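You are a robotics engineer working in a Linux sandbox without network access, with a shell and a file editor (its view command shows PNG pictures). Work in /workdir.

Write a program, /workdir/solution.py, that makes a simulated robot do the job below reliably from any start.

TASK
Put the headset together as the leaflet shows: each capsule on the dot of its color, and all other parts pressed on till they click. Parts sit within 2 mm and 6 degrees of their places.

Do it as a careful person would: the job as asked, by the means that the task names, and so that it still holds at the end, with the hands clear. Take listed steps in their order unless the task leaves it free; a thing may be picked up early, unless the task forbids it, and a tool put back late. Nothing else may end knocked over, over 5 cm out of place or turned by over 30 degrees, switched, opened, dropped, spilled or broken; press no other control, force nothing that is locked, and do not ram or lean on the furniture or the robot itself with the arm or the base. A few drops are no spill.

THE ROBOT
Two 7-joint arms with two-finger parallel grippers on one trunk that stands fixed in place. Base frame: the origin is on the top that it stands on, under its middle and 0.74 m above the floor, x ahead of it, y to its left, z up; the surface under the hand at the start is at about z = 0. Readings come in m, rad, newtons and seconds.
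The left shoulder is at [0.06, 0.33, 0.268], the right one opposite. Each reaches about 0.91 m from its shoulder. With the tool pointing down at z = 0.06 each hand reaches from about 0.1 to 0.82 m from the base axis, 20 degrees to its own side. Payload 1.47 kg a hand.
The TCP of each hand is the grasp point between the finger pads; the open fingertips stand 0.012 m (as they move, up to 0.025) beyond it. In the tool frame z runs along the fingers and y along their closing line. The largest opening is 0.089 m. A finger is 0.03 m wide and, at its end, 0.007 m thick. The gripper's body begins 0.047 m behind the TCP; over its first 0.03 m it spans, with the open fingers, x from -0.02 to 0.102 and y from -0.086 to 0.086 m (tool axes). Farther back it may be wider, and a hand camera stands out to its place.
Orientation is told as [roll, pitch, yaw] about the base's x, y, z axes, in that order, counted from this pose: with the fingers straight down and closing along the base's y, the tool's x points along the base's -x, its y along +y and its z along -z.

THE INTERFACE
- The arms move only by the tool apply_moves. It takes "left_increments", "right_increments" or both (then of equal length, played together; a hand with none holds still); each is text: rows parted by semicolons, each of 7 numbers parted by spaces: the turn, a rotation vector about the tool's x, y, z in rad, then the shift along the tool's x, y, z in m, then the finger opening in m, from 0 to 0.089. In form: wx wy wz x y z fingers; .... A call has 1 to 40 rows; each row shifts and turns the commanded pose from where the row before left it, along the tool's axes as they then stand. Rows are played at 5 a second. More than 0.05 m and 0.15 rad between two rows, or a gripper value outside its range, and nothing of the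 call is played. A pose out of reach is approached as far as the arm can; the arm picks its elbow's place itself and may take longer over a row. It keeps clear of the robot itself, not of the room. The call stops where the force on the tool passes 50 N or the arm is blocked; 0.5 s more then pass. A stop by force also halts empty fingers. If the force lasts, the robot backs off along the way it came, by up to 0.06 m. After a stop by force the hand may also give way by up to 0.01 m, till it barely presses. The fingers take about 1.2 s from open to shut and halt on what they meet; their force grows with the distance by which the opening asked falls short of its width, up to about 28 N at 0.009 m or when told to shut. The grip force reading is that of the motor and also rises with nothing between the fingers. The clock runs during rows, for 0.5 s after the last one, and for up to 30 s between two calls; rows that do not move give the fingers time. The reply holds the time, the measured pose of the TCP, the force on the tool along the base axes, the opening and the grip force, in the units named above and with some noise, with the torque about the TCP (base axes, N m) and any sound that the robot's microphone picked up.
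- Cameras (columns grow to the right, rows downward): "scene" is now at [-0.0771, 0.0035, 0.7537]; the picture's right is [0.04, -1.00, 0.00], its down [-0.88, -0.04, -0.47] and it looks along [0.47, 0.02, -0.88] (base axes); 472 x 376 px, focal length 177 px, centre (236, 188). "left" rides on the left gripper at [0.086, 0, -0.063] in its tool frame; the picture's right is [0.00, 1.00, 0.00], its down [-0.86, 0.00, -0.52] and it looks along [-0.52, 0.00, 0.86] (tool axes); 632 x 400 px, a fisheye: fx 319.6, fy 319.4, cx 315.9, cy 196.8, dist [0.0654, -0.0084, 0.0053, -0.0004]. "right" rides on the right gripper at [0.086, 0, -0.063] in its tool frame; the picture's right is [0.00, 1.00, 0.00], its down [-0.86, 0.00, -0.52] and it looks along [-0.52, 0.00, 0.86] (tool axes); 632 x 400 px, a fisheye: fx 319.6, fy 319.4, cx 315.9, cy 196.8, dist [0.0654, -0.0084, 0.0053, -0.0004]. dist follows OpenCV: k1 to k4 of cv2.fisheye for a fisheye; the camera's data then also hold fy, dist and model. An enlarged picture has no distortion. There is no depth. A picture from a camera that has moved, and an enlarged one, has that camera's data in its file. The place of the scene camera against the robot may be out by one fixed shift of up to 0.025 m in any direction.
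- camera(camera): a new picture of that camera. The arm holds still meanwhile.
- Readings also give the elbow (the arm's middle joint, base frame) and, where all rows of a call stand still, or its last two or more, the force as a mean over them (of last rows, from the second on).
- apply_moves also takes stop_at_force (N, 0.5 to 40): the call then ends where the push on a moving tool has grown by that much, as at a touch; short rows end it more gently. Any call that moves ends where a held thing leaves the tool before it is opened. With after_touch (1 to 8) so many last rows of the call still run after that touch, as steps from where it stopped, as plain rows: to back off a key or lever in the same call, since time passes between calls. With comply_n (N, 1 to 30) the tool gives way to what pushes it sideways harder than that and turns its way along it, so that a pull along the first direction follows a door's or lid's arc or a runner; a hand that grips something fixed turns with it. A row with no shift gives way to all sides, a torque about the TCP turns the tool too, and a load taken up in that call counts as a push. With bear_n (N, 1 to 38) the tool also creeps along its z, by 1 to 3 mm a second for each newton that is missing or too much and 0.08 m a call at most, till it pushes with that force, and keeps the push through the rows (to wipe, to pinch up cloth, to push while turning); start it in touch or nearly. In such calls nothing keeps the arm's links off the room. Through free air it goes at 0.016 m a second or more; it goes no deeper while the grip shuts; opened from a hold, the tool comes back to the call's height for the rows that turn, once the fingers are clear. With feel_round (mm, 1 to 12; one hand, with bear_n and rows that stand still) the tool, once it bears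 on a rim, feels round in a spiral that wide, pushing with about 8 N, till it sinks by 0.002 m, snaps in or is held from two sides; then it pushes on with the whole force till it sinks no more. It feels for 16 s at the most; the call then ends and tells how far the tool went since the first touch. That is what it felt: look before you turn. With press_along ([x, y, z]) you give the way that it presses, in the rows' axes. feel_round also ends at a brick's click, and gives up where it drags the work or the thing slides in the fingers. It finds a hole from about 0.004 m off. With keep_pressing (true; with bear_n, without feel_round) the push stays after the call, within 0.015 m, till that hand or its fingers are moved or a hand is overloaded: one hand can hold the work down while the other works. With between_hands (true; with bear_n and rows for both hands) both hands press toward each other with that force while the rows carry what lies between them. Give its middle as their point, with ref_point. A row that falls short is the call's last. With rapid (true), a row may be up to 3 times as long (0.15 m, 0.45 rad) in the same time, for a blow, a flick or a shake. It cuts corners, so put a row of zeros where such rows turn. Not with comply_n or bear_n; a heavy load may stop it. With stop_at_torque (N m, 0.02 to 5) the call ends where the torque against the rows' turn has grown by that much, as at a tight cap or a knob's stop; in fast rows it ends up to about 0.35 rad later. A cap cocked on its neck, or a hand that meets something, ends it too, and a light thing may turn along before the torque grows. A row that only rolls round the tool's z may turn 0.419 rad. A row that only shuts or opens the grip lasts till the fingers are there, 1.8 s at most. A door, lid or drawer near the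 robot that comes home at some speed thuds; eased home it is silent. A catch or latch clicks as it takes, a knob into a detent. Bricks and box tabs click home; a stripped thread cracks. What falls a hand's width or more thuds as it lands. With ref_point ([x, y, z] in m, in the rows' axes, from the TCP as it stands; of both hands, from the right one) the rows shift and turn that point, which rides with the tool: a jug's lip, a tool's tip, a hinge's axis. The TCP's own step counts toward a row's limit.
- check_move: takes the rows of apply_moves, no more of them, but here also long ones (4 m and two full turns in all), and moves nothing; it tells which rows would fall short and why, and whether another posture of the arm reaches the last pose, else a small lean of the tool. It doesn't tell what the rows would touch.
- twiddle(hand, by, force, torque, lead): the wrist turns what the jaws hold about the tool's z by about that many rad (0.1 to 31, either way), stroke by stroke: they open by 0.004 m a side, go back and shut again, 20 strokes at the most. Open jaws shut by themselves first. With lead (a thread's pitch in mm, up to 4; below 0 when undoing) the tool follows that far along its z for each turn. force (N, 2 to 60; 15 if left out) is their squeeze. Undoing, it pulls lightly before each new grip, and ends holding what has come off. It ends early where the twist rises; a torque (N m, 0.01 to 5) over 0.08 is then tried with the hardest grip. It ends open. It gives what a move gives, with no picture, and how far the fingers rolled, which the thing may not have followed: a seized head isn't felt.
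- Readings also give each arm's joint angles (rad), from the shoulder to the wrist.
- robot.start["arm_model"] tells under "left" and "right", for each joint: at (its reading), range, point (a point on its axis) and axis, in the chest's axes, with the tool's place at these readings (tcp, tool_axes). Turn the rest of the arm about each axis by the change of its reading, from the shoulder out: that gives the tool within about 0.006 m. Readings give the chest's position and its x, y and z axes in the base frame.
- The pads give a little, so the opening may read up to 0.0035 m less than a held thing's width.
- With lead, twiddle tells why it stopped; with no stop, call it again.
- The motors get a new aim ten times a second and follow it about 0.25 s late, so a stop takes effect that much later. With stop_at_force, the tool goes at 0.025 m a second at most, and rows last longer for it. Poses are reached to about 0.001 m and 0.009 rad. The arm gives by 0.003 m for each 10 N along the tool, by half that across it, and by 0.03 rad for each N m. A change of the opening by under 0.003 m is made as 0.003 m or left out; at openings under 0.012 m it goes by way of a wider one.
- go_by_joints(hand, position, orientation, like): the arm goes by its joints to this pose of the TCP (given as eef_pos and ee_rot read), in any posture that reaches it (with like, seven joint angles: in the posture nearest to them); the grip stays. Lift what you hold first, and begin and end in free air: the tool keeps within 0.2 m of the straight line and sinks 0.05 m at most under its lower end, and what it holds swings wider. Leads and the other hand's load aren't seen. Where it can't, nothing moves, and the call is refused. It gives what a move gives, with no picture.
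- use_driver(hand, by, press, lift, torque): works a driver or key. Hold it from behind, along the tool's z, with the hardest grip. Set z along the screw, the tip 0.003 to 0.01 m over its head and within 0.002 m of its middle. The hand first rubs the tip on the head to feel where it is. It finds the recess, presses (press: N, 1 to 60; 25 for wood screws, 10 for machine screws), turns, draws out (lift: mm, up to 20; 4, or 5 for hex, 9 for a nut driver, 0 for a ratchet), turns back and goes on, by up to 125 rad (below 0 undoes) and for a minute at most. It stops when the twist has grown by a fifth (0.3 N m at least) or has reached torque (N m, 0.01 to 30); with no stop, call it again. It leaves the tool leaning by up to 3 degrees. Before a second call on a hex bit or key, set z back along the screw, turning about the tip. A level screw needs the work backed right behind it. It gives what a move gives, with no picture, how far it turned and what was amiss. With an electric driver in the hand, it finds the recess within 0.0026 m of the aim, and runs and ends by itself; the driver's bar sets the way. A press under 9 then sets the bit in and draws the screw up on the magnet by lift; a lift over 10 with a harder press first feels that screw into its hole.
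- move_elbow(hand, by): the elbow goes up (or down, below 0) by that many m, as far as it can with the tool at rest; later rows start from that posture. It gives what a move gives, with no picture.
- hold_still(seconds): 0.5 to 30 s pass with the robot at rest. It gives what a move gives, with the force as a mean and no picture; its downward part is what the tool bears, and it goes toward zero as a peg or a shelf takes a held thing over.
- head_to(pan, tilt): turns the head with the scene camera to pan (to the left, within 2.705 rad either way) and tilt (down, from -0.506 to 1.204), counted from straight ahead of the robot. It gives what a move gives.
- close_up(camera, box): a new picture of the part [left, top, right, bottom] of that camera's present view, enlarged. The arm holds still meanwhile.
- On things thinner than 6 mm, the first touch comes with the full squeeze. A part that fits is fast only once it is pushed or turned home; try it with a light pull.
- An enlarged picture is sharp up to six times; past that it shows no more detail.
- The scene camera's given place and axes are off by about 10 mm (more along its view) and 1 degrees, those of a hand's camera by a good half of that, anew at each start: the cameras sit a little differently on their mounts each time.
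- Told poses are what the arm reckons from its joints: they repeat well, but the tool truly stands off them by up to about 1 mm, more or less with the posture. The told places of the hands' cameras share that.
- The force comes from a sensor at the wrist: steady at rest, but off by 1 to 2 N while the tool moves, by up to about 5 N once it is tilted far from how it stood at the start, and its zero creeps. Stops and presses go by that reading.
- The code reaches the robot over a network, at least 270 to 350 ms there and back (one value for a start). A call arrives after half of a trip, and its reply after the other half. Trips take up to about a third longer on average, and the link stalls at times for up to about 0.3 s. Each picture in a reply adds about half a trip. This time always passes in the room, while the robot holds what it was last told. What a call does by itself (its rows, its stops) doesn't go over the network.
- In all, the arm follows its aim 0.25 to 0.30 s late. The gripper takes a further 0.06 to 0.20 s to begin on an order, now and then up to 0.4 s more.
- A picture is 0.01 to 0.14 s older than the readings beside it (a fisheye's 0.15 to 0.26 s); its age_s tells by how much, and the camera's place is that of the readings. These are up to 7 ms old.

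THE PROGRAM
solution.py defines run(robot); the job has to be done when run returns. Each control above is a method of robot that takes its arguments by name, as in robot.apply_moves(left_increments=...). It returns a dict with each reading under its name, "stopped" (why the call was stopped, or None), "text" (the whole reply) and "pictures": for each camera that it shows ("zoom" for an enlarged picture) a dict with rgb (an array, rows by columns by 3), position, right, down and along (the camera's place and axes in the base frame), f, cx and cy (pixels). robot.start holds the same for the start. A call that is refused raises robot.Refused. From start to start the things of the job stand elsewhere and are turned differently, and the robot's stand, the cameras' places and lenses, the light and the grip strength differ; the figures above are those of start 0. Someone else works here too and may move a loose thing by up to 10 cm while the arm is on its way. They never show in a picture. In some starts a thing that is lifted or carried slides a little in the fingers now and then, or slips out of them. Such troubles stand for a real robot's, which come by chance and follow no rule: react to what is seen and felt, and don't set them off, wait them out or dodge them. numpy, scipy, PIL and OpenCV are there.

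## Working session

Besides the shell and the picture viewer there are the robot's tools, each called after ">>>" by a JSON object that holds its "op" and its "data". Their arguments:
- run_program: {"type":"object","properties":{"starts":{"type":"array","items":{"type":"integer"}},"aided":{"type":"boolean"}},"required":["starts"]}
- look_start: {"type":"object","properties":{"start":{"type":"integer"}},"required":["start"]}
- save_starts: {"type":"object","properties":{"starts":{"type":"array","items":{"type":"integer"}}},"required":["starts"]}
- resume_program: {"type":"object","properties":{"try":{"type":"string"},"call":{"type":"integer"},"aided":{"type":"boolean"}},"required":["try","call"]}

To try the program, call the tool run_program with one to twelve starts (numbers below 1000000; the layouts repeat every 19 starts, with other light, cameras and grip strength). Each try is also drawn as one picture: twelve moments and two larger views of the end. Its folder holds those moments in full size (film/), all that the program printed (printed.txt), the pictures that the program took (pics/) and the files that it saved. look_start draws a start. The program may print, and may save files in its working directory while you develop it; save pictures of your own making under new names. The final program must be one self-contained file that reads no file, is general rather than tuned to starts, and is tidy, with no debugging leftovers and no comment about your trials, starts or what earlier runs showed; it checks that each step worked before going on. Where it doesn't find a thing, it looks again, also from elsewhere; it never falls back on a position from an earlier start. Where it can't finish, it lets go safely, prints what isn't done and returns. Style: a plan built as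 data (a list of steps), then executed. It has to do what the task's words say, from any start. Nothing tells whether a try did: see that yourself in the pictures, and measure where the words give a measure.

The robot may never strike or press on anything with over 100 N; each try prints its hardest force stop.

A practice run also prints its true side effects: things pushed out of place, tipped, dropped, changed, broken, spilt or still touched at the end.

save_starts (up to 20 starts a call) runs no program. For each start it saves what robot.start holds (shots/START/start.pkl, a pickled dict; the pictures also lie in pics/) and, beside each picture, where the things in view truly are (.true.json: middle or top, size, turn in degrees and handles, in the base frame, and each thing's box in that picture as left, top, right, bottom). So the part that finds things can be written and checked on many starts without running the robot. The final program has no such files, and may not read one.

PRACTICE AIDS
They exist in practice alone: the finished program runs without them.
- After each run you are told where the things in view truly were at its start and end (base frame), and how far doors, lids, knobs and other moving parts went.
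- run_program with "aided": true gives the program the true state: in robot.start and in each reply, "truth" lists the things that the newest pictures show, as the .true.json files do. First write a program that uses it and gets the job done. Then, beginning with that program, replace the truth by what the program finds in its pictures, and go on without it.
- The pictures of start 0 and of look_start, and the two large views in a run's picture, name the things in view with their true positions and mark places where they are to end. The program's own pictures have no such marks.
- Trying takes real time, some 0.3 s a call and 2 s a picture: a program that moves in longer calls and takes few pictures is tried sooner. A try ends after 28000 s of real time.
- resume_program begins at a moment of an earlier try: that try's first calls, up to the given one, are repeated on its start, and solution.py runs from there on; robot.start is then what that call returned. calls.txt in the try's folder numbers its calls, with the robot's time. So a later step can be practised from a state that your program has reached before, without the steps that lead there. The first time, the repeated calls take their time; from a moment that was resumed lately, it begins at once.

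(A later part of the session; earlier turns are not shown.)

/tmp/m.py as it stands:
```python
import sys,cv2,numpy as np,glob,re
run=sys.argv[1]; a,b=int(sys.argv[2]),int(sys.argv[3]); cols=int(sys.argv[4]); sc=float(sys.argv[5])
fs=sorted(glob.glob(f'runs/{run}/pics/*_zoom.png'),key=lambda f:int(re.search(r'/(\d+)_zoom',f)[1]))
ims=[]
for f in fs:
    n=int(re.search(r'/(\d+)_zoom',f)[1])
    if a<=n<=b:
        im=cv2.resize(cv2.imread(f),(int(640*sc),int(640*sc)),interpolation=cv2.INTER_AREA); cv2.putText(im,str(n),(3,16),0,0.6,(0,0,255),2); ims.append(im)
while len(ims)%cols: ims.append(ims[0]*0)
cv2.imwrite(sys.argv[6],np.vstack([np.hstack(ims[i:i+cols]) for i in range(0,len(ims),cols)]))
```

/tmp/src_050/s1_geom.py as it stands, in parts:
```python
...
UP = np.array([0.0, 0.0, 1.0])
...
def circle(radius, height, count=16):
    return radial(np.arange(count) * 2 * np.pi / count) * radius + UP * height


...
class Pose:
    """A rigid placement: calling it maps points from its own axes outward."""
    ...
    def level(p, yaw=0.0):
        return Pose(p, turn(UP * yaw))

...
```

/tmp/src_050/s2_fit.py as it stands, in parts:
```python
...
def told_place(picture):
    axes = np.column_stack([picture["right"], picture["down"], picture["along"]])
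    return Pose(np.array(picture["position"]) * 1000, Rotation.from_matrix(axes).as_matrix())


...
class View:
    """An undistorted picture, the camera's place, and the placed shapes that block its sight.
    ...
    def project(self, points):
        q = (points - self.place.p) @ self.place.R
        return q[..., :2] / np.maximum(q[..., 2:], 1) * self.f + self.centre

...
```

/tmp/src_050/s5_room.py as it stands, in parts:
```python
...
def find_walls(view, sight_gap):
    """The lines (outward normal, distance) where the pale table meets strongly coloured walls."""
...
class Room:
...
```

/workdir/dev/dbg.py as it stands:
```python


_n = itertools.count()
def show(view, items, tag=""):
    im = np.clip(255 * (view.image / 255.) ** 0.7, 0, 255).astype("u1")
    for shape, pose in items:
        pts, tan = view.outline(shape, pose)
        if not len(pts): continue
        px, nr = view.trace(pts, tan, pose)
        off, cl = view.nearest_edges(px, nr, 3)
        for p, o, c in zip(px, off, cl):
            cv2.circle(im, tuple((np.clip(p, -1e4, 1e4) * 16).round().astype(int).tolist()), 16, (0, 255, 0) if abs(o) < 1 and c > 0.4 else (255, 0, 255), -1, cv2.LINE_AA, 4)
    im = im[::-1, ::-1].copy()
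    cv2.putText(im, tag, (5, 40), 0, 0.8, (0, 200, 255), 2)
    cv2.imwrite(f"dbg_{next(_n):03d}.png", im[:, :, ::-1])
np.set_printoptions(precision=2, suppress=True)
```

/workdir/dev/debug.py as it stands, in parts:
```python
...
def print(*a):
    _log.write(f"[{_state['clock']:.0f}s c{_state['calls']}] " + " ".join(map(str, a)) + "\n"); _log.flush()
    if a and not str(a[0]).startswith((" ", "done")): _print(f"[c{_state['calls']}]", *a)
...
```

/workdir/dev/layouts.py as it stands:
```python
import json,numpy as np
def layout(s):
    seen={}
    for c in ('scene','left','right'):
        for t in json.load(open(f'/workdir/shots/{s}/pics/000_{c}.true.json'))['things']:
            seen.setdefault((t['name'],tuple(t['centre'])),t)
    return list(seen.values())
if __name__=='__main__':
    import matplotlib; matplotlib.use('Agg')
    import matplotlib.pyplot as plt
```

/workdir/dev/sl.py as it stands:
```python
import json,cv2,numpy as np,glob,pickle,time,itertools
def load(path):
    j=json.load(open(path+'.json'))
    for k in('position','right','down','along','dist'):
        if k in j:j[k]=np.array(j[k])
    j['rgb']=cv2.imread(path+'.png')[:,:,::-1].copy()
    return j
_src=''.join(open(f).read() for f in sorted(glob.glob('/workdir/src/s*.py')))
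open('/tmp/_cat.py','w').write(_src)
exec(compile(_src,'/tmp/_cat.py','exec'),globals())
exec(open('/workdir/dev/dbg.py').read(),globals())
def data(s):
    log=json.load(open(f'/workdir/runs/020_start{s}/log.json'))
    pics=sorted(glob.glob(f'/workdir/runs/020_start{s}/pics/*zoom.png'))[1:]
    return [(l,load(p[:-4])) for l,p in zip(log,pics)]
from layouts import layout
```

View /tmp/a.png

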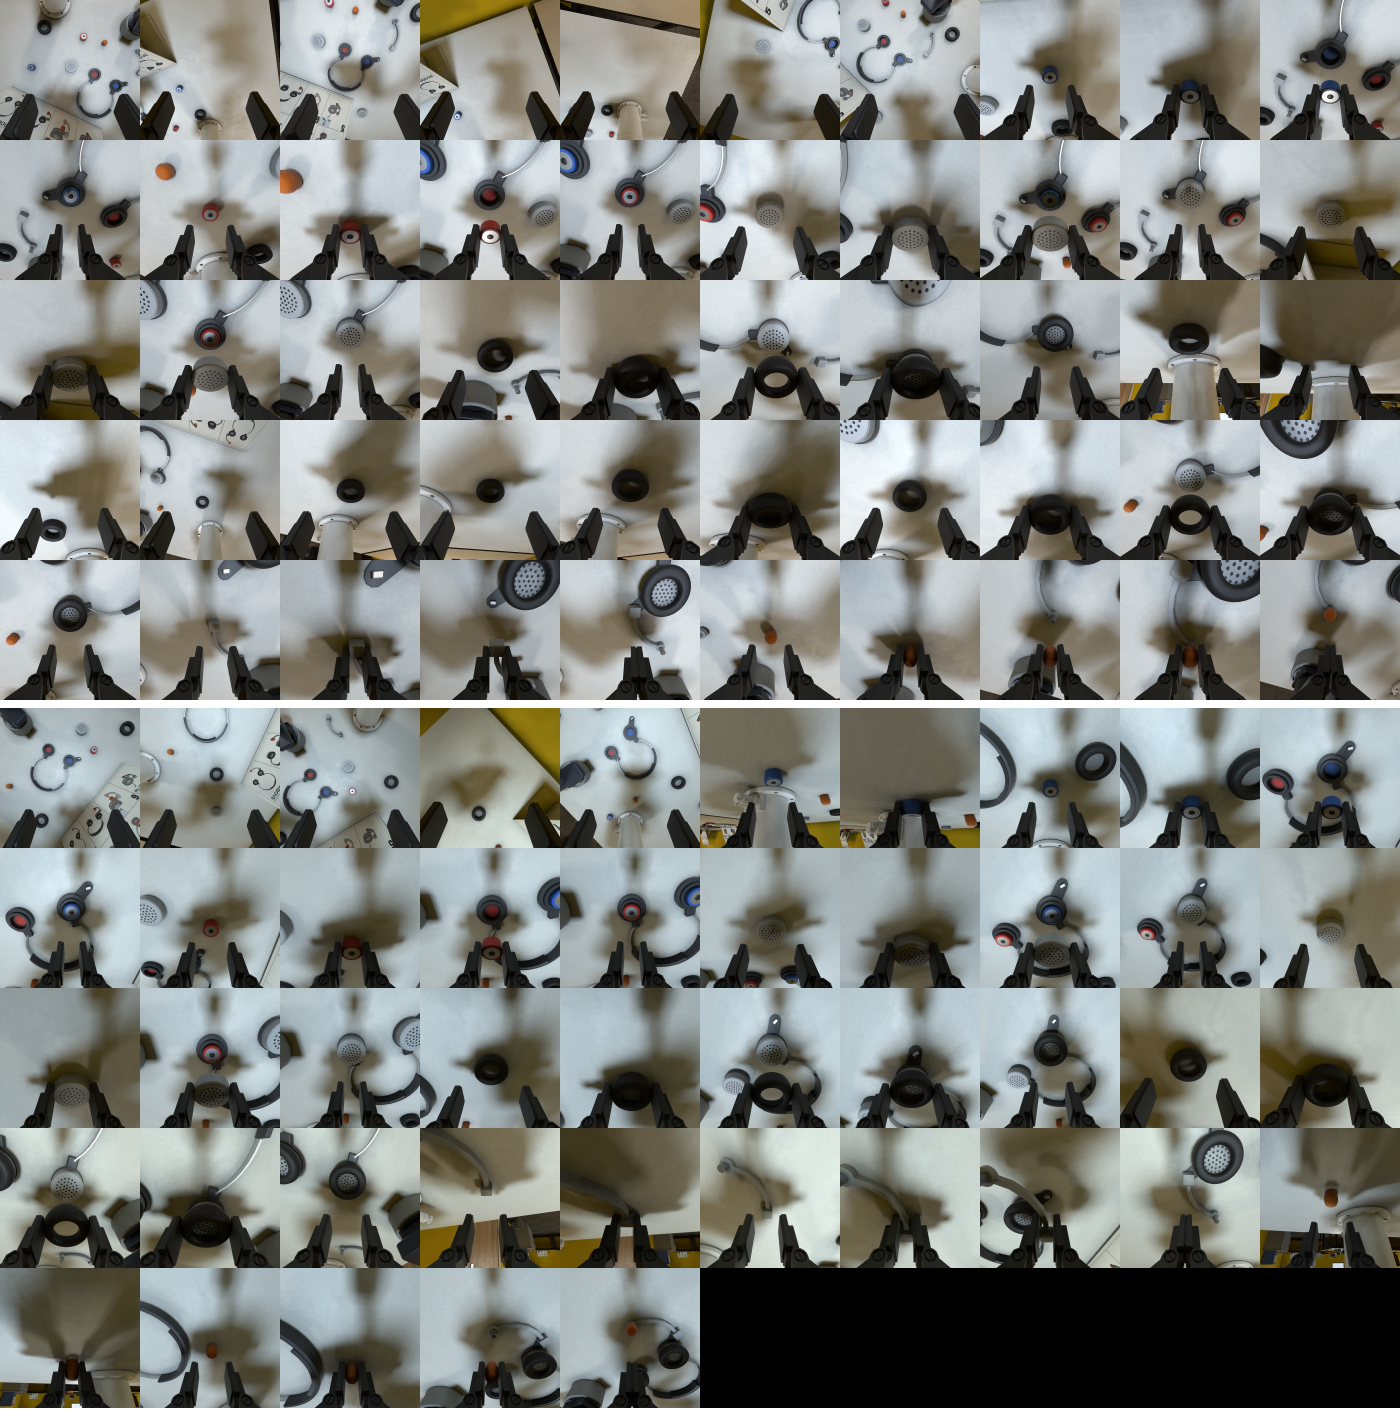

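View /workdir/runs/050_start321/film.png

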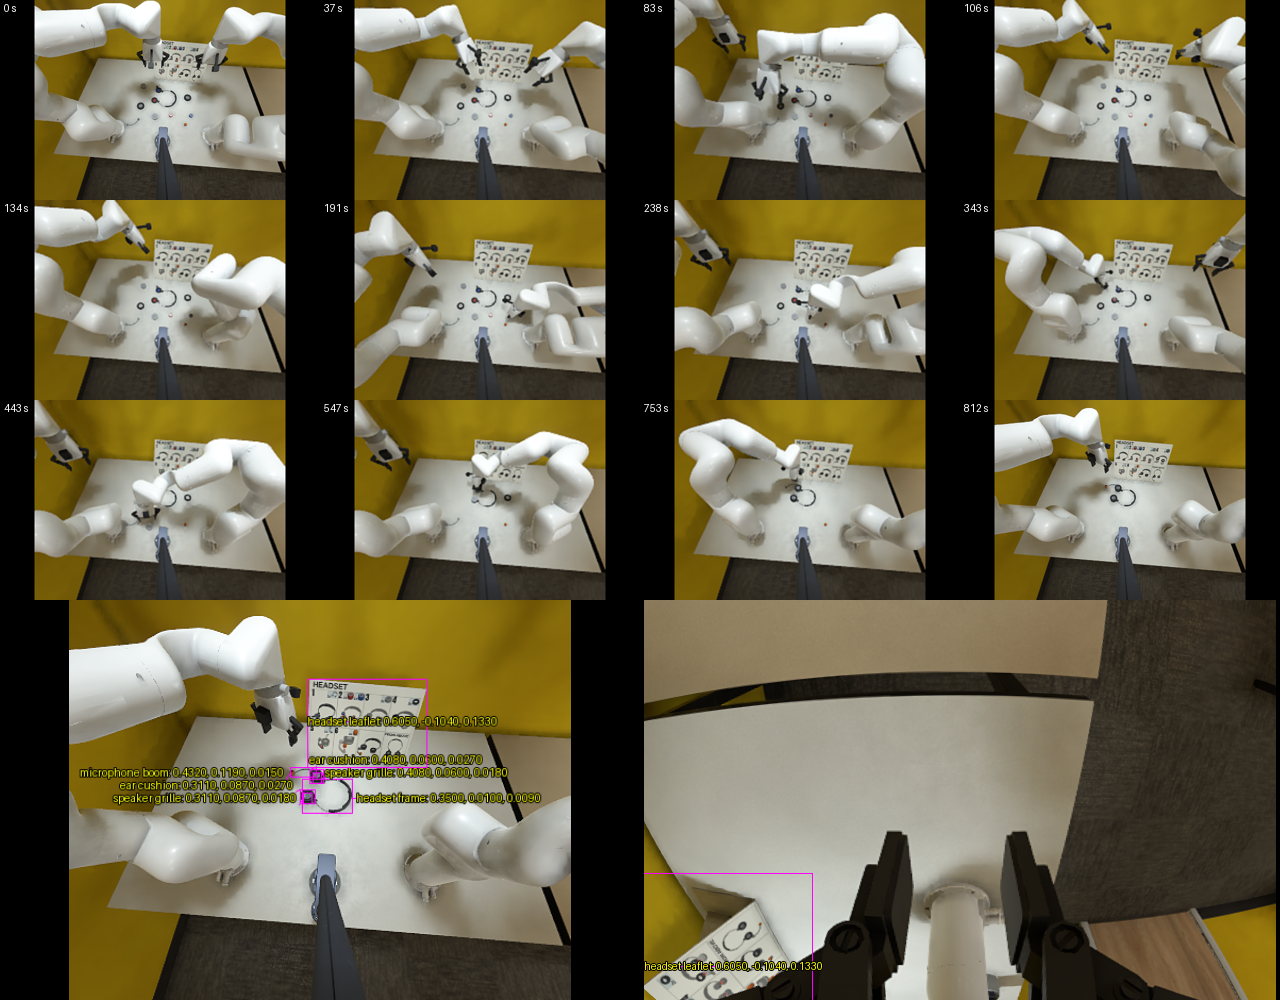

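>>> {"op": "run_program", "data": {"starts": [324,325,326,327,328,329,330,332,333,335,341,343]}}

```text
start 324: the program ran to its end; ended at 749 s after 424 calls; force stops 0; side effects: none; picture: runs/051_start324/film.png
truly, at the start (base frame, m): headset frame middle [0.277, 0.321, 0.009], turned -36.0 degrees; blue speaker capsule middle [0.139, 0.021, 0.009], turned -130.0 degrees; red speaker capsule middle [0.542, 0.321, 0.009], turned 3.0 degrees; speaker grille middle [0.486, 0.367, 0.008], turned 60.0 degrees; ear cushion middle [0.345, 0.619, 0.008], turned 86.0 degrees; speaker grille middle [0.403, 0.089, 0.008], turned 59.0 degrees; ear cushion middle [0.267, -0.056, 0.008], turned -79.0 degrees; microphone boom middle [0.584, 0.413, 0.012], turned -40.0 degrees; foam windscreen middle [0.038, 0.229, 0.012], turned -171.0 degrees; headset leaflet middle [0.513, -0.059, 0.133], turned -138.0 degrees
truly, at the end (base frame, m): headset frame middle [0.337, 0.268, 0.009], turned -6.0 degrees; blue speaker capsule middle [0.289, 0.208, 0.014], turned -75.0 degrees; red speaker capsule middle [0.389, 0.198, 0.014], turned -62.0 degrees; speaker grille middle [0.389, 0.198, 0.018], turned -6.0 degrees; ear cushion middle [0.389, 0.198, 0.027], turned 51.0 degrees; speaker grille middle [0.289, 0.208, 0.018], turned 83.0 degrees; ear cushion middle [0.289, 0.208, 0.027], turned -66.0 degrees; microphone boom middle [0.275, 0.145, 0.015], turned -6.0 degrees; foam windscreen middle [0.297, 0.106, 0.025], turned -88.0 degrees; headset leaflet middle [0.513, -0.059, 0.133], turned -138.0 degrees
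done: get bearings
done: lay out frame
done: blue capsule onto the blue dot
done: red capsule onto the red dot
done: grille onto the blue dot
setback at grille onto the red dot: the grille does not show clearly on the red dot
done: grille onto the red dot
done: cushion onto the blue dot
done: cushion onto the red dot
done: boom onto the peg
done: foam onto the pin
done: withdraw

start 325: the program ran to its end; ended at 966 s after 592 calls; force stops 0; side effects: none; picture: runs/051_start325/film.png
truly, at the start (base frame, m): headset frame middle [0.343, 0.134, 0.009], turned -94.0 degrees; blue speaker capsule middle [0.227, 0.261, 0.009], turned -129.0 degrees; red speaker capsule middle [0.391, 0.369, 0.009], turned 60.0 degrees; speaker grille middle [0.364, 0.273, 0.008], turned -49.0 degrees; ear cushion middle [0.107, 0.09, 0.008], turned 147.0 degrees; speaker grille middle [0.377, -0.107, 0.008], turned 132.0 degrees; ear cushion middle [0.298, -0.294, 0.008], turned 145.0 degrees; microphone boom middle [0.24, 0.339, 0.012], turned -96.0 degrees; foam windscreen middle [0.159, 0.002, 0.012], turned -153.0 degrees; headset leaflet middle [0.59, 0.072, 0.133], turned -86.0 degrees
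truly, at the end (base frame, m): headset frame middle [0.348, 0.132, 0.009], turned -94.0 degrees; blue speaker capsule middle [0.287, 0.177, 0.014], turned -134.0 degrees; red speaker capsule middle [0.28, 0.078, 0.014], turned 11.0 degrees; speaker grille middle [0.287, 0.177, 0.018], turned -67.0 degrees; ear cushion middle [0.287, 0.177, 0.027], turned 113.0 degrees; speaker grille middle [0.28, 0.078, 0.018], turned -127.0 degrees; ear cushion middle [0.298, -0.294, 0.008], turned 145.0 degrees; microphone boom middle [0.24, 0.339, 0.012], turned -96.0 degrees; foam windscreen middle [0.158, 0.001, 0.012], turned -143.0 degrees; headset leaflet middle [0.59, 0.072, 0.133], turned -86.0 degrees
done: get bearings
setback at lay out frame: the left hand did not get through
done: lay out frame
done: blue capsule onto the blue dot
done: red capsule onto the red dot
done: grille onto the blue dot
setback at grille onto the red dot: no hand gets there
done: grille onto the red dot
done: cushion onto the blue dot
setback at cushion onto the red dot: the fingers had no room by the cushion
setback at cushion onto the red dot: the fingers had no room by the cushion
setback at cushion onto the red dot: the fingers had no room by the cushion
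setback at cushion onto the red dot: the fingers had no room by the cushion
setback at cushion onto the red dot: the fingers had no room by the cushion
setback at cushion onto the red dot: the fingers had no room by the cushion
setback at cushion onto the red dot: the fingers had no room by the cushion
setback at cushion onto the red dot: the fingers had no room by the cushion
setback at cushion onto the red dot: the fingers had no room by the cushion
setback at cushion onto the red dot: the fingers had no room by the cushion
setback at cushion onto the red dot: the fingers had no room by the cushion
setback at cushion onto the red dot: the fingers had no room by the cushion
setback at cushion onto the red dot: the fingers had no room by the cushion
setback at cushion onto the red dot: the fingers had no room by the cushion
setback at cushion onto the red dot: the fingers had no room by the cushion
setback at cushion onto the red dot: the fingers had no room by the cushion
setback at cushion onto the red dot: the fingers had no room by the cushion
setback at cushion onto the red dot: the fingers had no room by the cushion
setback at cushion onto the red dot: the fingers had no room by the cushion
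setback at cushion onto the red dot: the fingers had no room by the cushion
not done: cushion onto the red dot; boom onto the peg; foam onto the pin; withdraw

start 326: the program ran to its end; ended at 674 s after 365 calls; force stops 0; side effects: none; picture: runs/051_start326/film.png
truly, at the start (base frame, m): headset frame middle [0.394, -0.029, 0.009], turned 177.0 degrees; blue speaker capsule middle [0.243, -0.061, 0.009], turned -1.0 degrees; red speaker capsule middle [0.219, 0.272, 0.009], turned 56.0 degrees; speaker grille middle [0.418, 0.155, 0.008], turned 132.0 degrees; ear cushion middle [0.126, -0.008, 0.008], turned 176.0 degrees; speaker grille middle [0.258, -0.118, 0.008], turned -92.0 degrees; ear cushion middle [0.389, -0.417, 0.008], turned 177.0 degrees; microphone boom middle [0.351, 0.258, 0.012], turned -7.0 degrees; foam windscreen middle [0.306, -0.26, 0.012], turned -50.0 degrees; headset leaflet middle [0.651, 0.045, 0.133], turned -94.0 degrees
truly, at the end (base frame, m): headset frame middle [0.407, -0.027, 0.009], turned 177.0 degrees; blue speaker capsule middle [0.451, 0.035, 0.014], turned -30.0 degrees; red speaker capsule middle [0.351, 0.039, 0.014], turned -157.0 degrees; speaker grille middle [0.451, 0.035, 0.018], turned 131.0 degrees; ear cushion middle [0.451, 0.035, 0.027], turned 175.0 degrees; speaker grille middle [0.351, 0.039, 0.018], turned -95.0 degrees; ear cushion middle [0.351, 0.039, 0.027], turned -108.0 degrees; microphone boom middle [0.461, 0.098, 0.015], turned 178.0 degrees; foam windscreen middle [0.437, 0.136, 0.025], turned -17.0 degrees; headset leaflet middle [0.651, 0.045, 0.133], turned -94.0 degrees
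done: get bearings
done: lay out frame
done: blue capsule onto the blue dot
setback at red capsule onto the red dot: the red capsule has left the fingers
done: red capsule onto the red dot
done: grille onto the blue dot
done: grille onto the red dot
done: cushion onto the blue dot
done: cushion onto the red dot
done: boom onto the peg
done: foam onto the pin
done: withdraw

start 327: the program ran to its end; ended at 664 s after 417 calls; force stops 0; side effects: none; picture: runs/051_start327/film.png
truly, at the start (base frame, m): headset frame middle [0.312, -0.055, 0.009], turned -111.0 degrees; blue speaker capsule middle [0.15, -0.015, 0.009], turned 159.0 degrees; red speaker capsule middle [0.162, 0.098, 0.009], turned -12.0 degrees; speaker grille middle [0.172, 0.246, 0.008], turned -122.0 degrees; ear cushion middle [0.28, 0.222, 0.008], turned 121.0 degrees; speaker grille middle [0.272, -0.292, 0.008], turned 119.0 degrees; ear cushion middle [0.111, -0.231, 0.008], turned -60.0 degrees; microphone boom middle [0.189, 0.399, 0.012], turned 94.0 degrees; foam windscreen middle [0.061, -0.062, 0.012], turned 153.0 degrees; headset leaflet middle [0.552, 0.015, 0.133], turned -89.0 degrees
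truly, at the end (base frame, m): headset frame middle [0.317, -0.058, 0.009], turned -111.0 degrees; blue speaker capsule middle [0.271, 0.004, 0.014], turned 169.0 degrees; red speaker capsule middle [0.237, -0.09, 0.014], turned -19.0 degrees; speaker grille middle [0.271, 0.004, 0.018], turned -112.0 degrees; ear cushion middle [0.271, 0.004, 0.027], turned 85.0 degrees; speaker grille middle [0.236, -0.09, 0.018], turned 84.0 degrees; ear cushion middle [0.236, -0.09, 0.027], turned -35.0 degrees; microphone boom middle [0.214, 0.033, 0.015], turned -111.0 degrees; foam windscreen middle [0.17, 0.022, 0.025], turned -154.0 degrees; headset leaflet middle [0.552, 0.015, 0.133], turned -89.0 degrees
done: get bearings
done: lay out frame
done: blue capsule onto the blue dot
done: red capsule onto the red dot
done: grille onto the blue dot
done: grille onto the red dot
done: cushion onto the blue dot
done: cushion onto the red dot
setback at boom onto the peg: no hand gets there
done: boom onto the peg
done: foam onto the pin
done: withdraw

start 328: the program ran to its end; ended at 631 s after 372 calls; force stops 0; side effects: none; picture: runs/051_start328/film.png
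truly, at the start (base frame, m): headset frame middle [0.377, -0.092, 0.009], turned -164.0 degrees; blue speaker capsule middle [0.273, 0.065, 0.009], turned 5.0 degrees; red speaker capsule middle [0.295, 0.163, 0.009], turned -159.0 degrees; speaker grille middle [0.375, 0.145, 0.008], turned 18.0 degrees; ear cushion middle [0.201, -0.154, 0.008], turned -104.0 degrees; speaker grille middle [0.28, -0.256, 0.008], turned -97.0 degrees; ear cushion middle [0.337, -0.341, 0.008], turned -171.0 degrees; microphone boom middle [0.171, 0.188, 0.012], turned 136.0 degrees; foam windscreen middle [0.244, -0.406, 0.012], turned -48.0 degrees; headset leaflet middle [0.644, -0.024, 0.133], turned -94.0 degrees
truly, at the end (base frame, m): headset frame middle [0.388, -0.084, 0.009], turned -165.0 degrees; blue speaker capsule middle [0.411, -0.011, 0.014], turned 21.0 degrees; red speaker capsule middle [0.314, -0.039, 0.014], turned -175.0 degrees; speaker grille middle [0.41, -0.012, 0.018], turned 4.0 degrees; ear cushion middle [0.41, -0.012, 0.027], turned -120.0 degrees; speaker grille middle [0.314, -0.038, 0.018], turned -36.0 degrees; ear cushion middle [0.314, -0.038, 0.027], turned -97.0 degrees; microphone boom middle [0.401, 0.052, 0.015], turned -165.0 degrees; foam windscreen middle [0.366, 0.081, 0.025], turned 30.0 degrees; headset leaflet middle [0.644, -0.024, 0.133], turned -94.0 degrees
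done: get bearings
done: lay out frame
done: blue capsule onto the blue dot
done: red capsule onto the red dot
done: grille onto the blue dot
done: grille onto the red dot
done: cushion onto the blue dot
setback at cushion onto the red dot: the cushion is not where it was
done: cushion onto the red dot
done: boom onto the peg
done: foam onto the pin
done: withdraw

start 329: the program ran to its end; ended at 602 s after 363 calls; force stops 0; side effects: none; picture: runs/051_start329/film.png
truly, at the start (base frame, m): headset frame middle [0.42, 0.169, 0.009], turned -97.0 degrees; blue speaker capsule middle [0.253, -0.053, 0.009], turned -53.0 degrees; red speaker capsule middle [0.237, 0.002, 0.009], turned 96.0 degrees; speaker grille middle [0.519, 0.416, 0.008], turned -55.0 degrees; ear cushion middle [0.461, 0.316, 0.008], turned 158.0 degrees; speaker grille middle [0.398, -0.069, 0.008], turned -54.0 degrees; ear cushion middle [0.43, -0.296, 0.008], turned 151.0 degrees; microphone boom middle [0.211, 0.239, 0.012], turned 37.0 degrees; foam windscreen middle [0.206, -0.12, 0.012], turned 127.0 degrees; headset leaflet middle [0.653, 0.059, 0.133], turned -88.0 degrees
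truly, at the end (base frame, m): headset frame middle [0.428, 0.167, 0.009], turned -100.0 degrees; blue speaker capsule middle [0.372, 0.218, 0.014], turned -17.0 degrees; red speaker capsule middle [0.355, 0.12, 0.014], turned 104.0 degrees; speaker grille middle [0.372, 0.219, 0.018], turned -95.0 degrees; ear cushion middle [0.372, 0.219, 0.027], turned 133.0 degrees; speaker grille middle [0.355, 0.12, 0.018], turned -48.0 degrees; ear cushion middle [0.355, 0.12, 0.027], turned -152.0 degrees; microphone boom middle [0.31, 0.237, 0.015], turned -99.0 degrees; foam windscreen middle [0.269, 0.217, 0.025], turned 161.0 degrees; headset leaflet middle [0.653, 0.059, 0.133], turned -88.0 degrees
done: get bearings
done: lay out frame
done: blue capsule onto the blue dot
done: red capsule onto the red dot
done: grille onto the blue dot
done: grille onto the red dot
done: cushion onto the blue dot
done: cushion onto the red dot
done: boom onto the peg
done: foam onto the pin
done: withdraw

start 330: the program ran to its end; ended at 565 s after 330 calls; force stops 0; side effects: none; picture: runs/051_start330/film.png
truly, at the start (base frame, m): headset frame middle [0.372, -0.001, 0.009], turned -166.0 degrees; blue speaker capsule middle [0.182, 0.049, 0.009], turned -129.0 degrees; red speaker capsule middle [0.366, 0.23, 0.009], turned 49.0 degrees; speaker grille middle [0.209, -0.02, 0.008], turned -176.0 degrees; ear cushion middle [0.146, 0.13, 0.008], turned 35.0 degrees; speaker grille middle [0.427, -0.317, 0.008], turned -2.0 degrees; ear cushion middle [0.317, -0.223, 0.008], turned -80.0 degrees; microphone boom middle [0.267, 0.337, 0.012], turned -36.0 degrees; foam windscreen middle [0.388, -0.17, 0.012], turned 106.0 degrees; headset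 leaflet middle [0.664, -0.013, 0.133], turned -90.0 degrees
truly, at the end (base frame, m): headset frame middle [0.383, -0.003, 0.009], turned -167.0 degrees; blue speaker capsule middle [0.409, 0.069, 0.014], turned -100.0 degrees; red speaker capsule middle [0.311, 0.047, 0.014], turned 18.0 degrees; speaker grille middle [0.409, 0.069, 0.018], turned -149.0 degrees; ear cushion middle [0.409, 0.069, 0.027], turned 63.0 degrees; speaker grille middle [0.312, 0.047, 0.018], turned 71.0 degrees; ear cushion middle [0.312, 0.047, 0.027], turned -52.0 degrees; microphone boom middle [0.403, 0.133, 0.015], turned -167.0 degrees; foam windscreen middle [0.37, 0.163, 0.025], turned 134.0 degrees
done: get bearings
done: lay out frame
done: blue capsule onto the blue dot
done: red capsule onto the red dot
done: grille onto the blue dot
done: grille onto the red dot
done: cushion onto the blue dot
done: cushion onto the red dot
done: boom onto the peg
done: foam onto the pin
done: withdraw

start 332: the program ran to its end; ended at 812 s after 476 calls; force stops 0; side effects: none; picture: runs/051_start332/film.png
truly, at the start (base frame, m): headset frame middle [0.305, 0.015, 0.009], turned -89.0 degrees; blue speaker capsule middle [0.342, -0.286, 0.009], turned -2.0 degrees; red speaker capsule middle [0.13, -0.159, 0.009], turned 15.0 degrees; speaker grille middle [0.473, 0.17, 0.008], turned 126.0 degrees; ear cushion middle [0.013, 0.121, 0.008], turned 106.0 degrees; speaker grille middle [0.26, -0.145, 0.008], turned -163.0 degrees; ear cushion middle [0.172, -0.319, 0.008], turned -83.0 degrees; microphone boom middle [0.111, 0.089, 0.012], turned -94.0 degrees; foam windscreen middle [0.11, -0.073, 0.012], turned 109.0 degrees; headset leaflet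 middle [0.536, -0.111, 0.133], turned -87.0 degrees
truly, at the end (base frame, m): headset frame middle [0.308, 0.016, 0.009], turned -89.0 degrees; blue speaker capsule middle [0.244, 0.056, 0.014], turned 29.0 degrees; red speaker capsule middle [0.245, -0.044, 0.014], turned 16.0 degrees; speaker grille middle [0.245, -0.044, 0.018], turned 143.0 degrees; ear cushion middle [0.244, 0.056, 0.027], turned -88.0 degrees; speaker grille middle [0.244, 0.056, 0.018], turned -147.0 degrees; ear cushion middle [0.245, -0.044, 0.027], turned -29.0 degrees; microphone boom middle [0.179, 0.063, 0.015], turned -89.0 degrees; foam windscreen middle [0.143, 0.037, 0.025], turned 147.0 degrees
done: get bearings
done: lay out frame
done: blue capsule onto the blue dot
setback at red capsule onto the red dot: no hand gets there
done: red capsule onto the red dot
done: grille onto the blue dot
setback at grille onto the red dot: the grille is not where it was
setback at grille onto the red dot: the grille has left the fingers
done: grille onto the red dot
done: cushion onto the blue dot
done: cushion onto the red dot
done: boom onto the peg
done: foam onto the pin
done: withdraw

start 333: the program ran to its end; ended at 1744 s after 1489 calls; force stops 0; side effects: none; picture: runs/051_start333/film.png
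truly, at the start (base frame, m): headset frame middle [0.236, -0.052, 0.009], turned -166.0 degrees; blue speaker capsule middle [-0.009, -0.25, 0.009], turned -30.0 degrees; red speaker capsule middle [0.31, 0.122, 0.009], turned 125.0 degrees; speaker grille middle [0.212, 0.155, 0.008], turned 62.0 degrees; ear cushion middle [0.353, 0.285, 0.008], turned -152.0 degrees; speaker grille middle [0.41, -0.417, 0.008], turned -101.0 degrees; ear cushion middle [0.343, -0.247, 0.008], turned 43.0 degrees; microphone boom middle [0.03, 0.186, 0.012], turned 63.0 degrees; foam windscreen middle [0.145, -0.229, 0.012], turned 173.0 degrees; headset leaflet middle [0.543, -0.036, 0.133], turned -87.0 degrees
truly, at the end (base frame, m): headset frame middle [0.24, -0.055, 0.009], turned -166.0 degrees; red speaker capsule middle [0.167, -0.008, 0.014], turned 95.0 degrees; speaker grille middle [0.264, 0.018, 0.018], turned 45.0 degrees; ear cushion middle [0.167, -0.007, 0.027], turned 164.0 degrees; speaker grille middle [0.167, -0.007, 0.018], turned 4.0 degrees; ear cushion middle [0.264, 0.018, 0.027], turned 45.0 degrees; microphone boom middle [0.256, 0.082, 0.015], turned -166.0 degrees; foam windscreen middle [0.222, 0.111, 0.025], turned -157.0 degrees; headset leaflet middle [0.543, -0.036, 0.133], turned -87.0 degrees
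done: get bearings
done: lay out frame
setback at blue capsule onto the blue dot: the right hand did not get through
setback at blue capsule onto the blue dot: no hand gets there
setback at blue capsule onto the blue dot: no hand gets there
setback at blue capsule onto the blue dot: the blue capsule is not where it was
setback at blue capsule onto the blue dot: no hand gets there
setback at blue capsule onto the blue dot: no hand gets there
setback at blue capsule onto the blue dot: no hand gets there
setback at blue capsule onto the blue dot: no hand gets there
setback at blue capsule onto the blue dot: no hand gets there
setback at blue capsule onto the blue dot: no hand gets there
setback at blue capsule onto the blue dot: no hand gets there
setback at blue capsule onto the blue dot: no hand gets there
setback at blue capsule onto the blue dot: no hand gets there
setback at blue capsule onto the blue dot: no hand gets there
setback at blue capsule onto the blue dot: no hand gets there
setback at blue capsule onto the blue dot: no hand gets there
setback at blue capsule onto the blue dot: no hand gets there
setback at blue capsule onto the blue dot: no hand gets there
setback at blue capsule onto the blue dot: no hand gets there
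done: blue capsule onto the blue dot
done: red capsule onto the red dot
done: grille onto the blue dot
done: grille onto the red dot
done: cushion onto the blue dot
setback at cushion onto the red dot: the cushion has left the fingers
done: cushion onto the red dot
done: boom onto the peg
done: foam onto the pin
done: withdraw

start 335: the program ran to its end; ended at 659 s after 375 calls; force stops 0; side effects: none; picture: runs/051_start335/film.png
truly, at the start (base frame, m): headset frame middle [0.444, 0.52, 0.009], turned -20.0 degrees; blue speaker capsule middle [0.225, 0.145, 0.009], turned 177.0 degrees; red speaker capsule middle [0.267, 0.334, 0.009], turned -56.0 degrees; speaker grille middle [0.245, 0.264, 0.008], turned 93.0 degrees; ear cushion middle [0.638, 0.272, 0.008], turned -30.0 degrees; speaker grille middle [0.483, 0.224, 0.008], turned -23.0 degrees; ear cushion middle [0.321, 0.225, 0.008], turned 126.0 degrees; microphone boom middle [0.559, 0.339, 0.012], turned 50.0 degrees; foam windscreen middle [0.134, 0.014, 0.012], turned 127.0 degrees; headset leaflet middle [0.5, -0.071, 0.133], turned -125.0 degrees
truly, at the end (base frame, m): headset frame middle [0.458, 0.525, 0.009], turned -21.0 degrees; blue speaker capsule middle [0.397, 0.48, 0.014], turned -115.0 degrees; red speaker capsule middle [0.49, 0.444, 0.014], turned -47.0 degrees; speaker grille middle [0.396, 0.48, 0.018], turned 132.0 degrees; ear cushion middle [0.49, 0.444, 0.027], turned -6.0 degrees; speaker grille middle [0.49, 0.444, 0.018], turned 145.0 degrees; ear cushion middle [0.396, 0.48, 0.027], turned 164.0 degrees; microphone boom middle [0.366, 0.423, 0.015], turned -21.0 degrees; foam windscreen middle [0.377, 0.379, 0.025], turned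 170.0 degrees; headset leaflet middle [0.5, -0.071, 0.133], turned -125.0 degrees
done: get bearings
done: lay out frame
done: blue capsule onto the blue dot
done: red capsule onto the red dot
done: grille onto the blue dot
setback at grille onto the red dot: the grip on the grille is not right
setback at grille onto the red dot: the grille is not where it was
done: grille onto the red dot
done: cushion onto the blue dot
done: cushion onto the red dot
done: boom onto the peg
done: foam onto the pin
done: withdraw

start 341: the program ran to its end; ended at 800 s after 475 calls; force stops 0; side effects: none; picture: runs/051_start341/film.png
truly, at the start (base frame, m): headset frame middle [0.234, -0.341, 0.009], turned -180.0 degrees; blue speaker capsule middle [0.227, -0.187, 0.009], turned 58.0 degrees; red speaker capsule middle [0.196, 0.109, 0.009], turned 177.0 degrees; speaker grille middle [0.379, 0.078, 0.008], turned 104.0 degrees; ear cushion middle [0.525, 0.128, 0.008], turned -10.0 degrees; speaker grille middle [0.275, -0.044, 0.008], turned -6.0 degrees; ear cushion middle [0.377, -0.308, 0.008], turned 58.0 degrees; microphone boom middle [0.073, 0.141, 0.012], turned -74.0 degrees; foam windscreen middle [0.347, -0.477, 0.012], turned -3.0 degrees; headset leaflet middle [0.586, -0.178, 0.133], turned -90.0 degrees
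truly, at the end (base frame, m): headset frame middle [0.277, -0.018, 0.009], turned -147.0 degrees; blue speaker capsule middle [0.276, 0.059, 0.014], turned 134.0 degrees; red speaker capsule middle [0.193, 0.004, 0.014], turned 165.0 degrees; speaker grille middle [0.193, 0.004, 0.018], turned 77.0 degrees; ear cushion middle [0.276, 0.059, 0.027], turned -96.0 degrees; speaker grille middle [0.276, 0.059, 0.018], turned -2.0 degrees; ear cushion middle [0.193, 0.004, 0.027], turned 122.0 degrees; microphone boom middle [0.247, 0.116, 0.015], turned -146.0 degrees; foam windscreen middle [0.206, 0.133, 0.025], turned 81.0 degrees
done: get bearings
done: lay out frame
setback at blue capsule onto the blue dot: the blue capsule is not where it was
setback at blue capsule onto the blue dot: the fingers had no room by the blue capsule
done: blue capsule onto the blue dot
done: red capsule onto the red dot
done: grille onto the blue dot
done: grille onto the red dot
done: cushion onto the blue dot
done: cushion onto the red dot
done: boom onto the peg
done: foam onto the pin
done: withdraw

start 343: the program ran to its end; ended at 664 s after 379 calls; force stops 0; side effects: none; picture: runs/051_start343/film.png
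truly, at the start (base frame, m): headset frame middle [0.277, 0.321, 0.009], turned -36.0 degrees; blue speaker capsule middle [0.139, 0.021, 0.009], turned -130.0 degrees; red speaker capsule middle [0.542, 0.321, 0.009], turned 3.0 degrees; speaker grille middle [0.486, 0.367, 0.008], turned 60.0 degrees; ear cushion middle [0.345, 0.619, 0.008], turned 86.0 degrees; speaker grille middle [0.403, 0.089, 0.008], turned 59.0 degrees; ear cushion middle [0.267, -0.056, 0.008], turned -79.0 degrees; microphone boom middle [0.584, 0.413, 0.012], turned -40.0 degrees; foam windscreen middle [0.038, 0.229, 0.012], turned -171.0 degrees; headset leaflet middle [0.513, -0.059, 0.133], turned -138.0 degrees
truly, at the end (base frame, m): headset frame middle [0.325, 0.383, 0.009], turned 25.0 degrees; red speaker capsule middle [0.405, 0.35, 0.014], turned 55.0 degrees; speaker grille middle [0.315, 0.308, 0.018], turned 100.0 degrees; ear cushion middle [0.315, 0.308, 0.027], turned 37.0 degrees; speaker grille middle [0.406, 0.35, 0.018], turned 114.0 degrees; ear cushion middle [0.406, 0.35, 0.027], turned 81.0 degrees; microphone boom middle [0.336, 0.246, 0.015], turned 25.0 degrees; foam windscreen middle [0.375, 0.224, 0.025], turned -59.0 degrees; headset leaflet middle [0.513, -0.059, 0.133], turned -138.0 degrees
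done: get bearings
setback at lay out frame: the frame is not where it was
done: lay out frame
done: blue capsule onto the blue dot
done: red capsule onto the red dot
done: grille onto the blue dot
done: grille onto the red dot
setback at cushion onto the blue dot: the cushion has slid in the fingers
done: cushion onto the blue dot
done: cushion onto the red dot
done: boom onto the peg
done: foam onto the pin
done: withdraw
```

```bash
cd /workdir; python /tmp/m.py 051_start325 10 900 10 0.22 /tmp/a.png; tail -12 runs/051_start325/calls.txt | tr '\n' ';'
```

```text
581 946.4 s apply_moves;582 947.8 s apply_moves;583 948.8 s apply_moves;584 949.1 s close_up;585 951.4 s apply_moves;586 952.2 s check_move;587 953.6 s apply_moves;588 958.6 s apply_moves;589 959.8 s apply_moves;590 961.8 s apply_moves;591 964.4 s apply_moves;592 965.8 s apply_moves;
```

View /tmp/a.png

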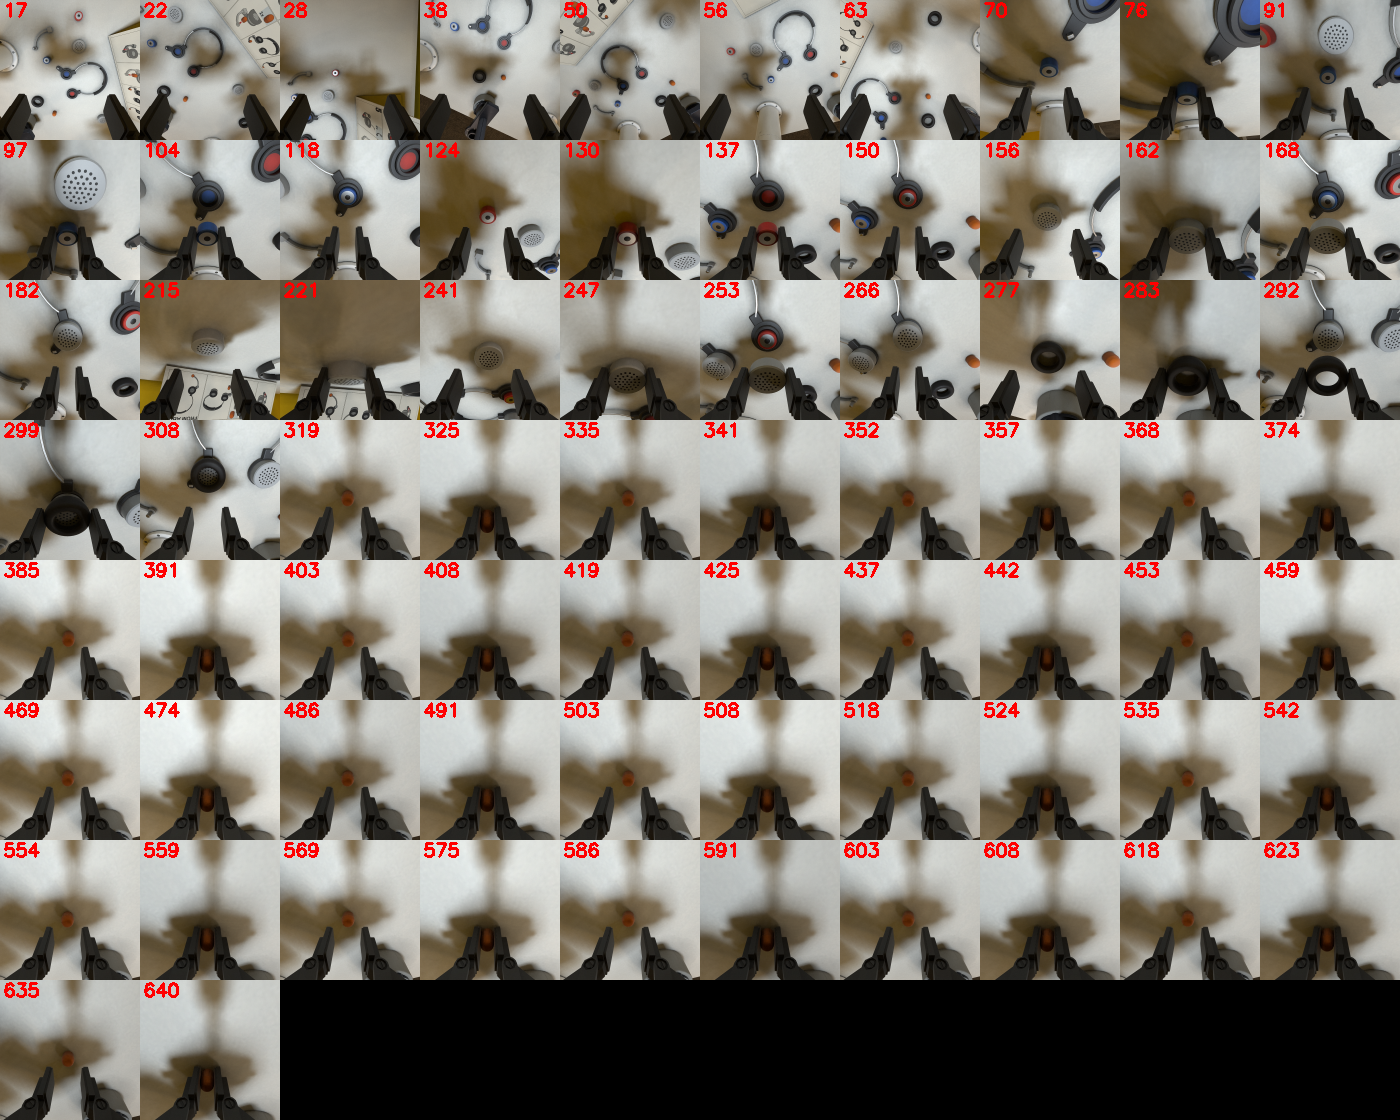

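View /workdir/runs/051_start325/film.png

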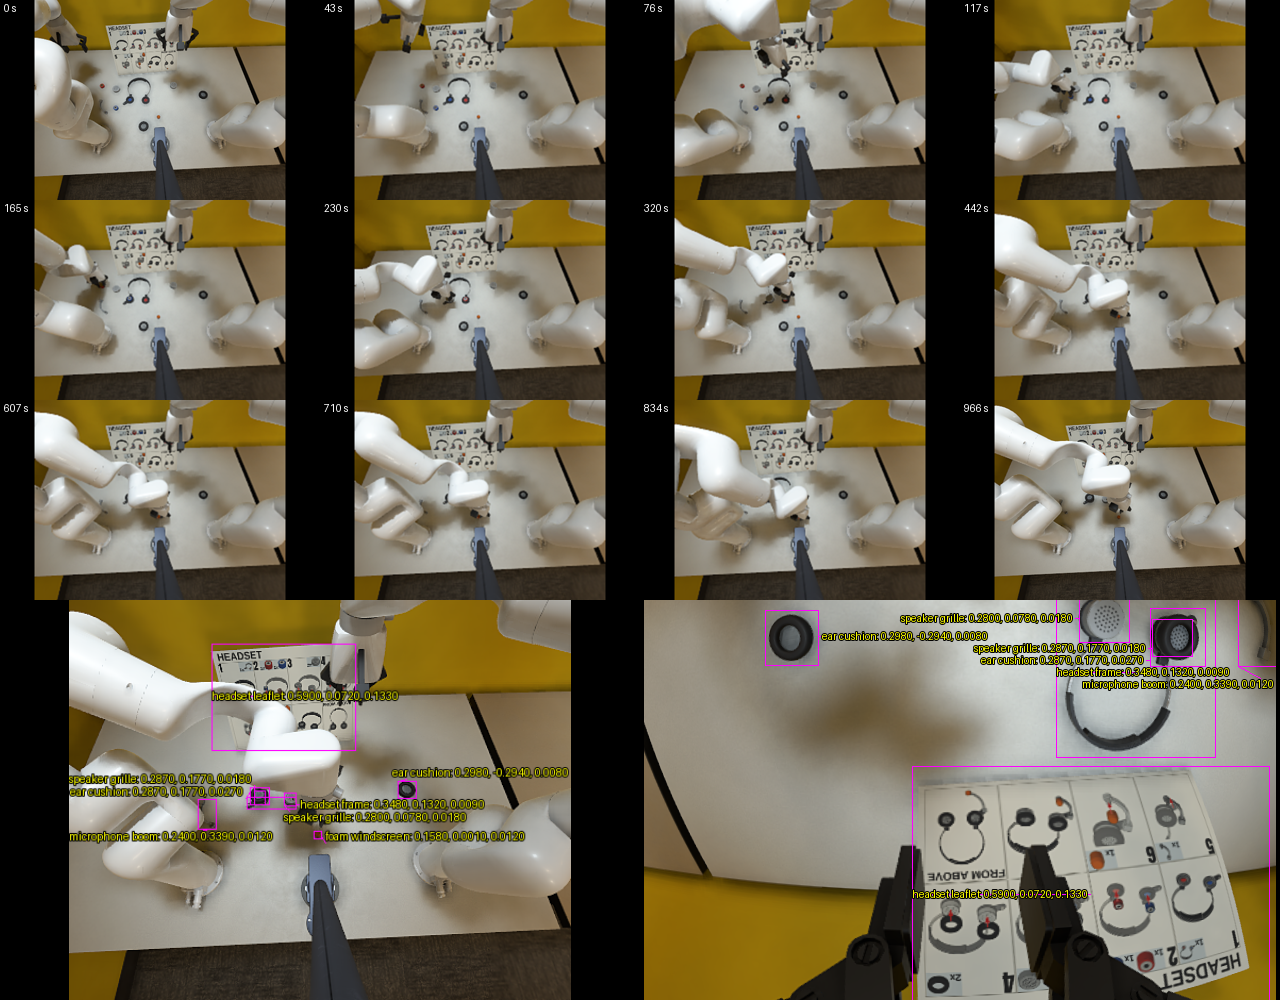

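```bash
cd /workdir/dev; cat > /tmp/t9.py <<'E'
from sl import *
import pickle
R='/workdir/runs/051_start325/pics/'
p=load(R+'000_scene'); hv=View(p,told_place(p))
room=Room.__new__(Room); room.leaflet=Pose.level([488,65,0],np.radians(-86))
print(find_walls(hv,room.leaflet_gap))
low,high=hv.image.min(2),hv.image.max(2)
im=p['rgb'][:,:,::-1].copy(); m=im.copy(); m[(low<0.3*high)&(high>30)]=(255,0,255); m[(low>0.4*high)&(high>60)]=(0,255,0)
for n,d in find_walls(hv,room.leaflet_gap):
    for q in hv.project(n*d+np.outer(np.arange(-1200,1200,10),np.cross(UP,n))): cv2.circle(im,tuple(np.clip(q,-1e4,1e4).astype(int).tolist()),1,(0,0,255),-1)
cv2.imwrite('/tmp/a.png',cv2.resize(np.hstack([im,m]),None,fx=1.4,fy=1.4))
E
PYTHONPATH=.:$PYTHONPATH python /tmp/t9.py
```

```text
[(array([1.  , 0.02, 0.  ]), np.float64(730.0)), (array([ 0.02, -1.  ,  0.  ]), np.float64(340.0))]
```

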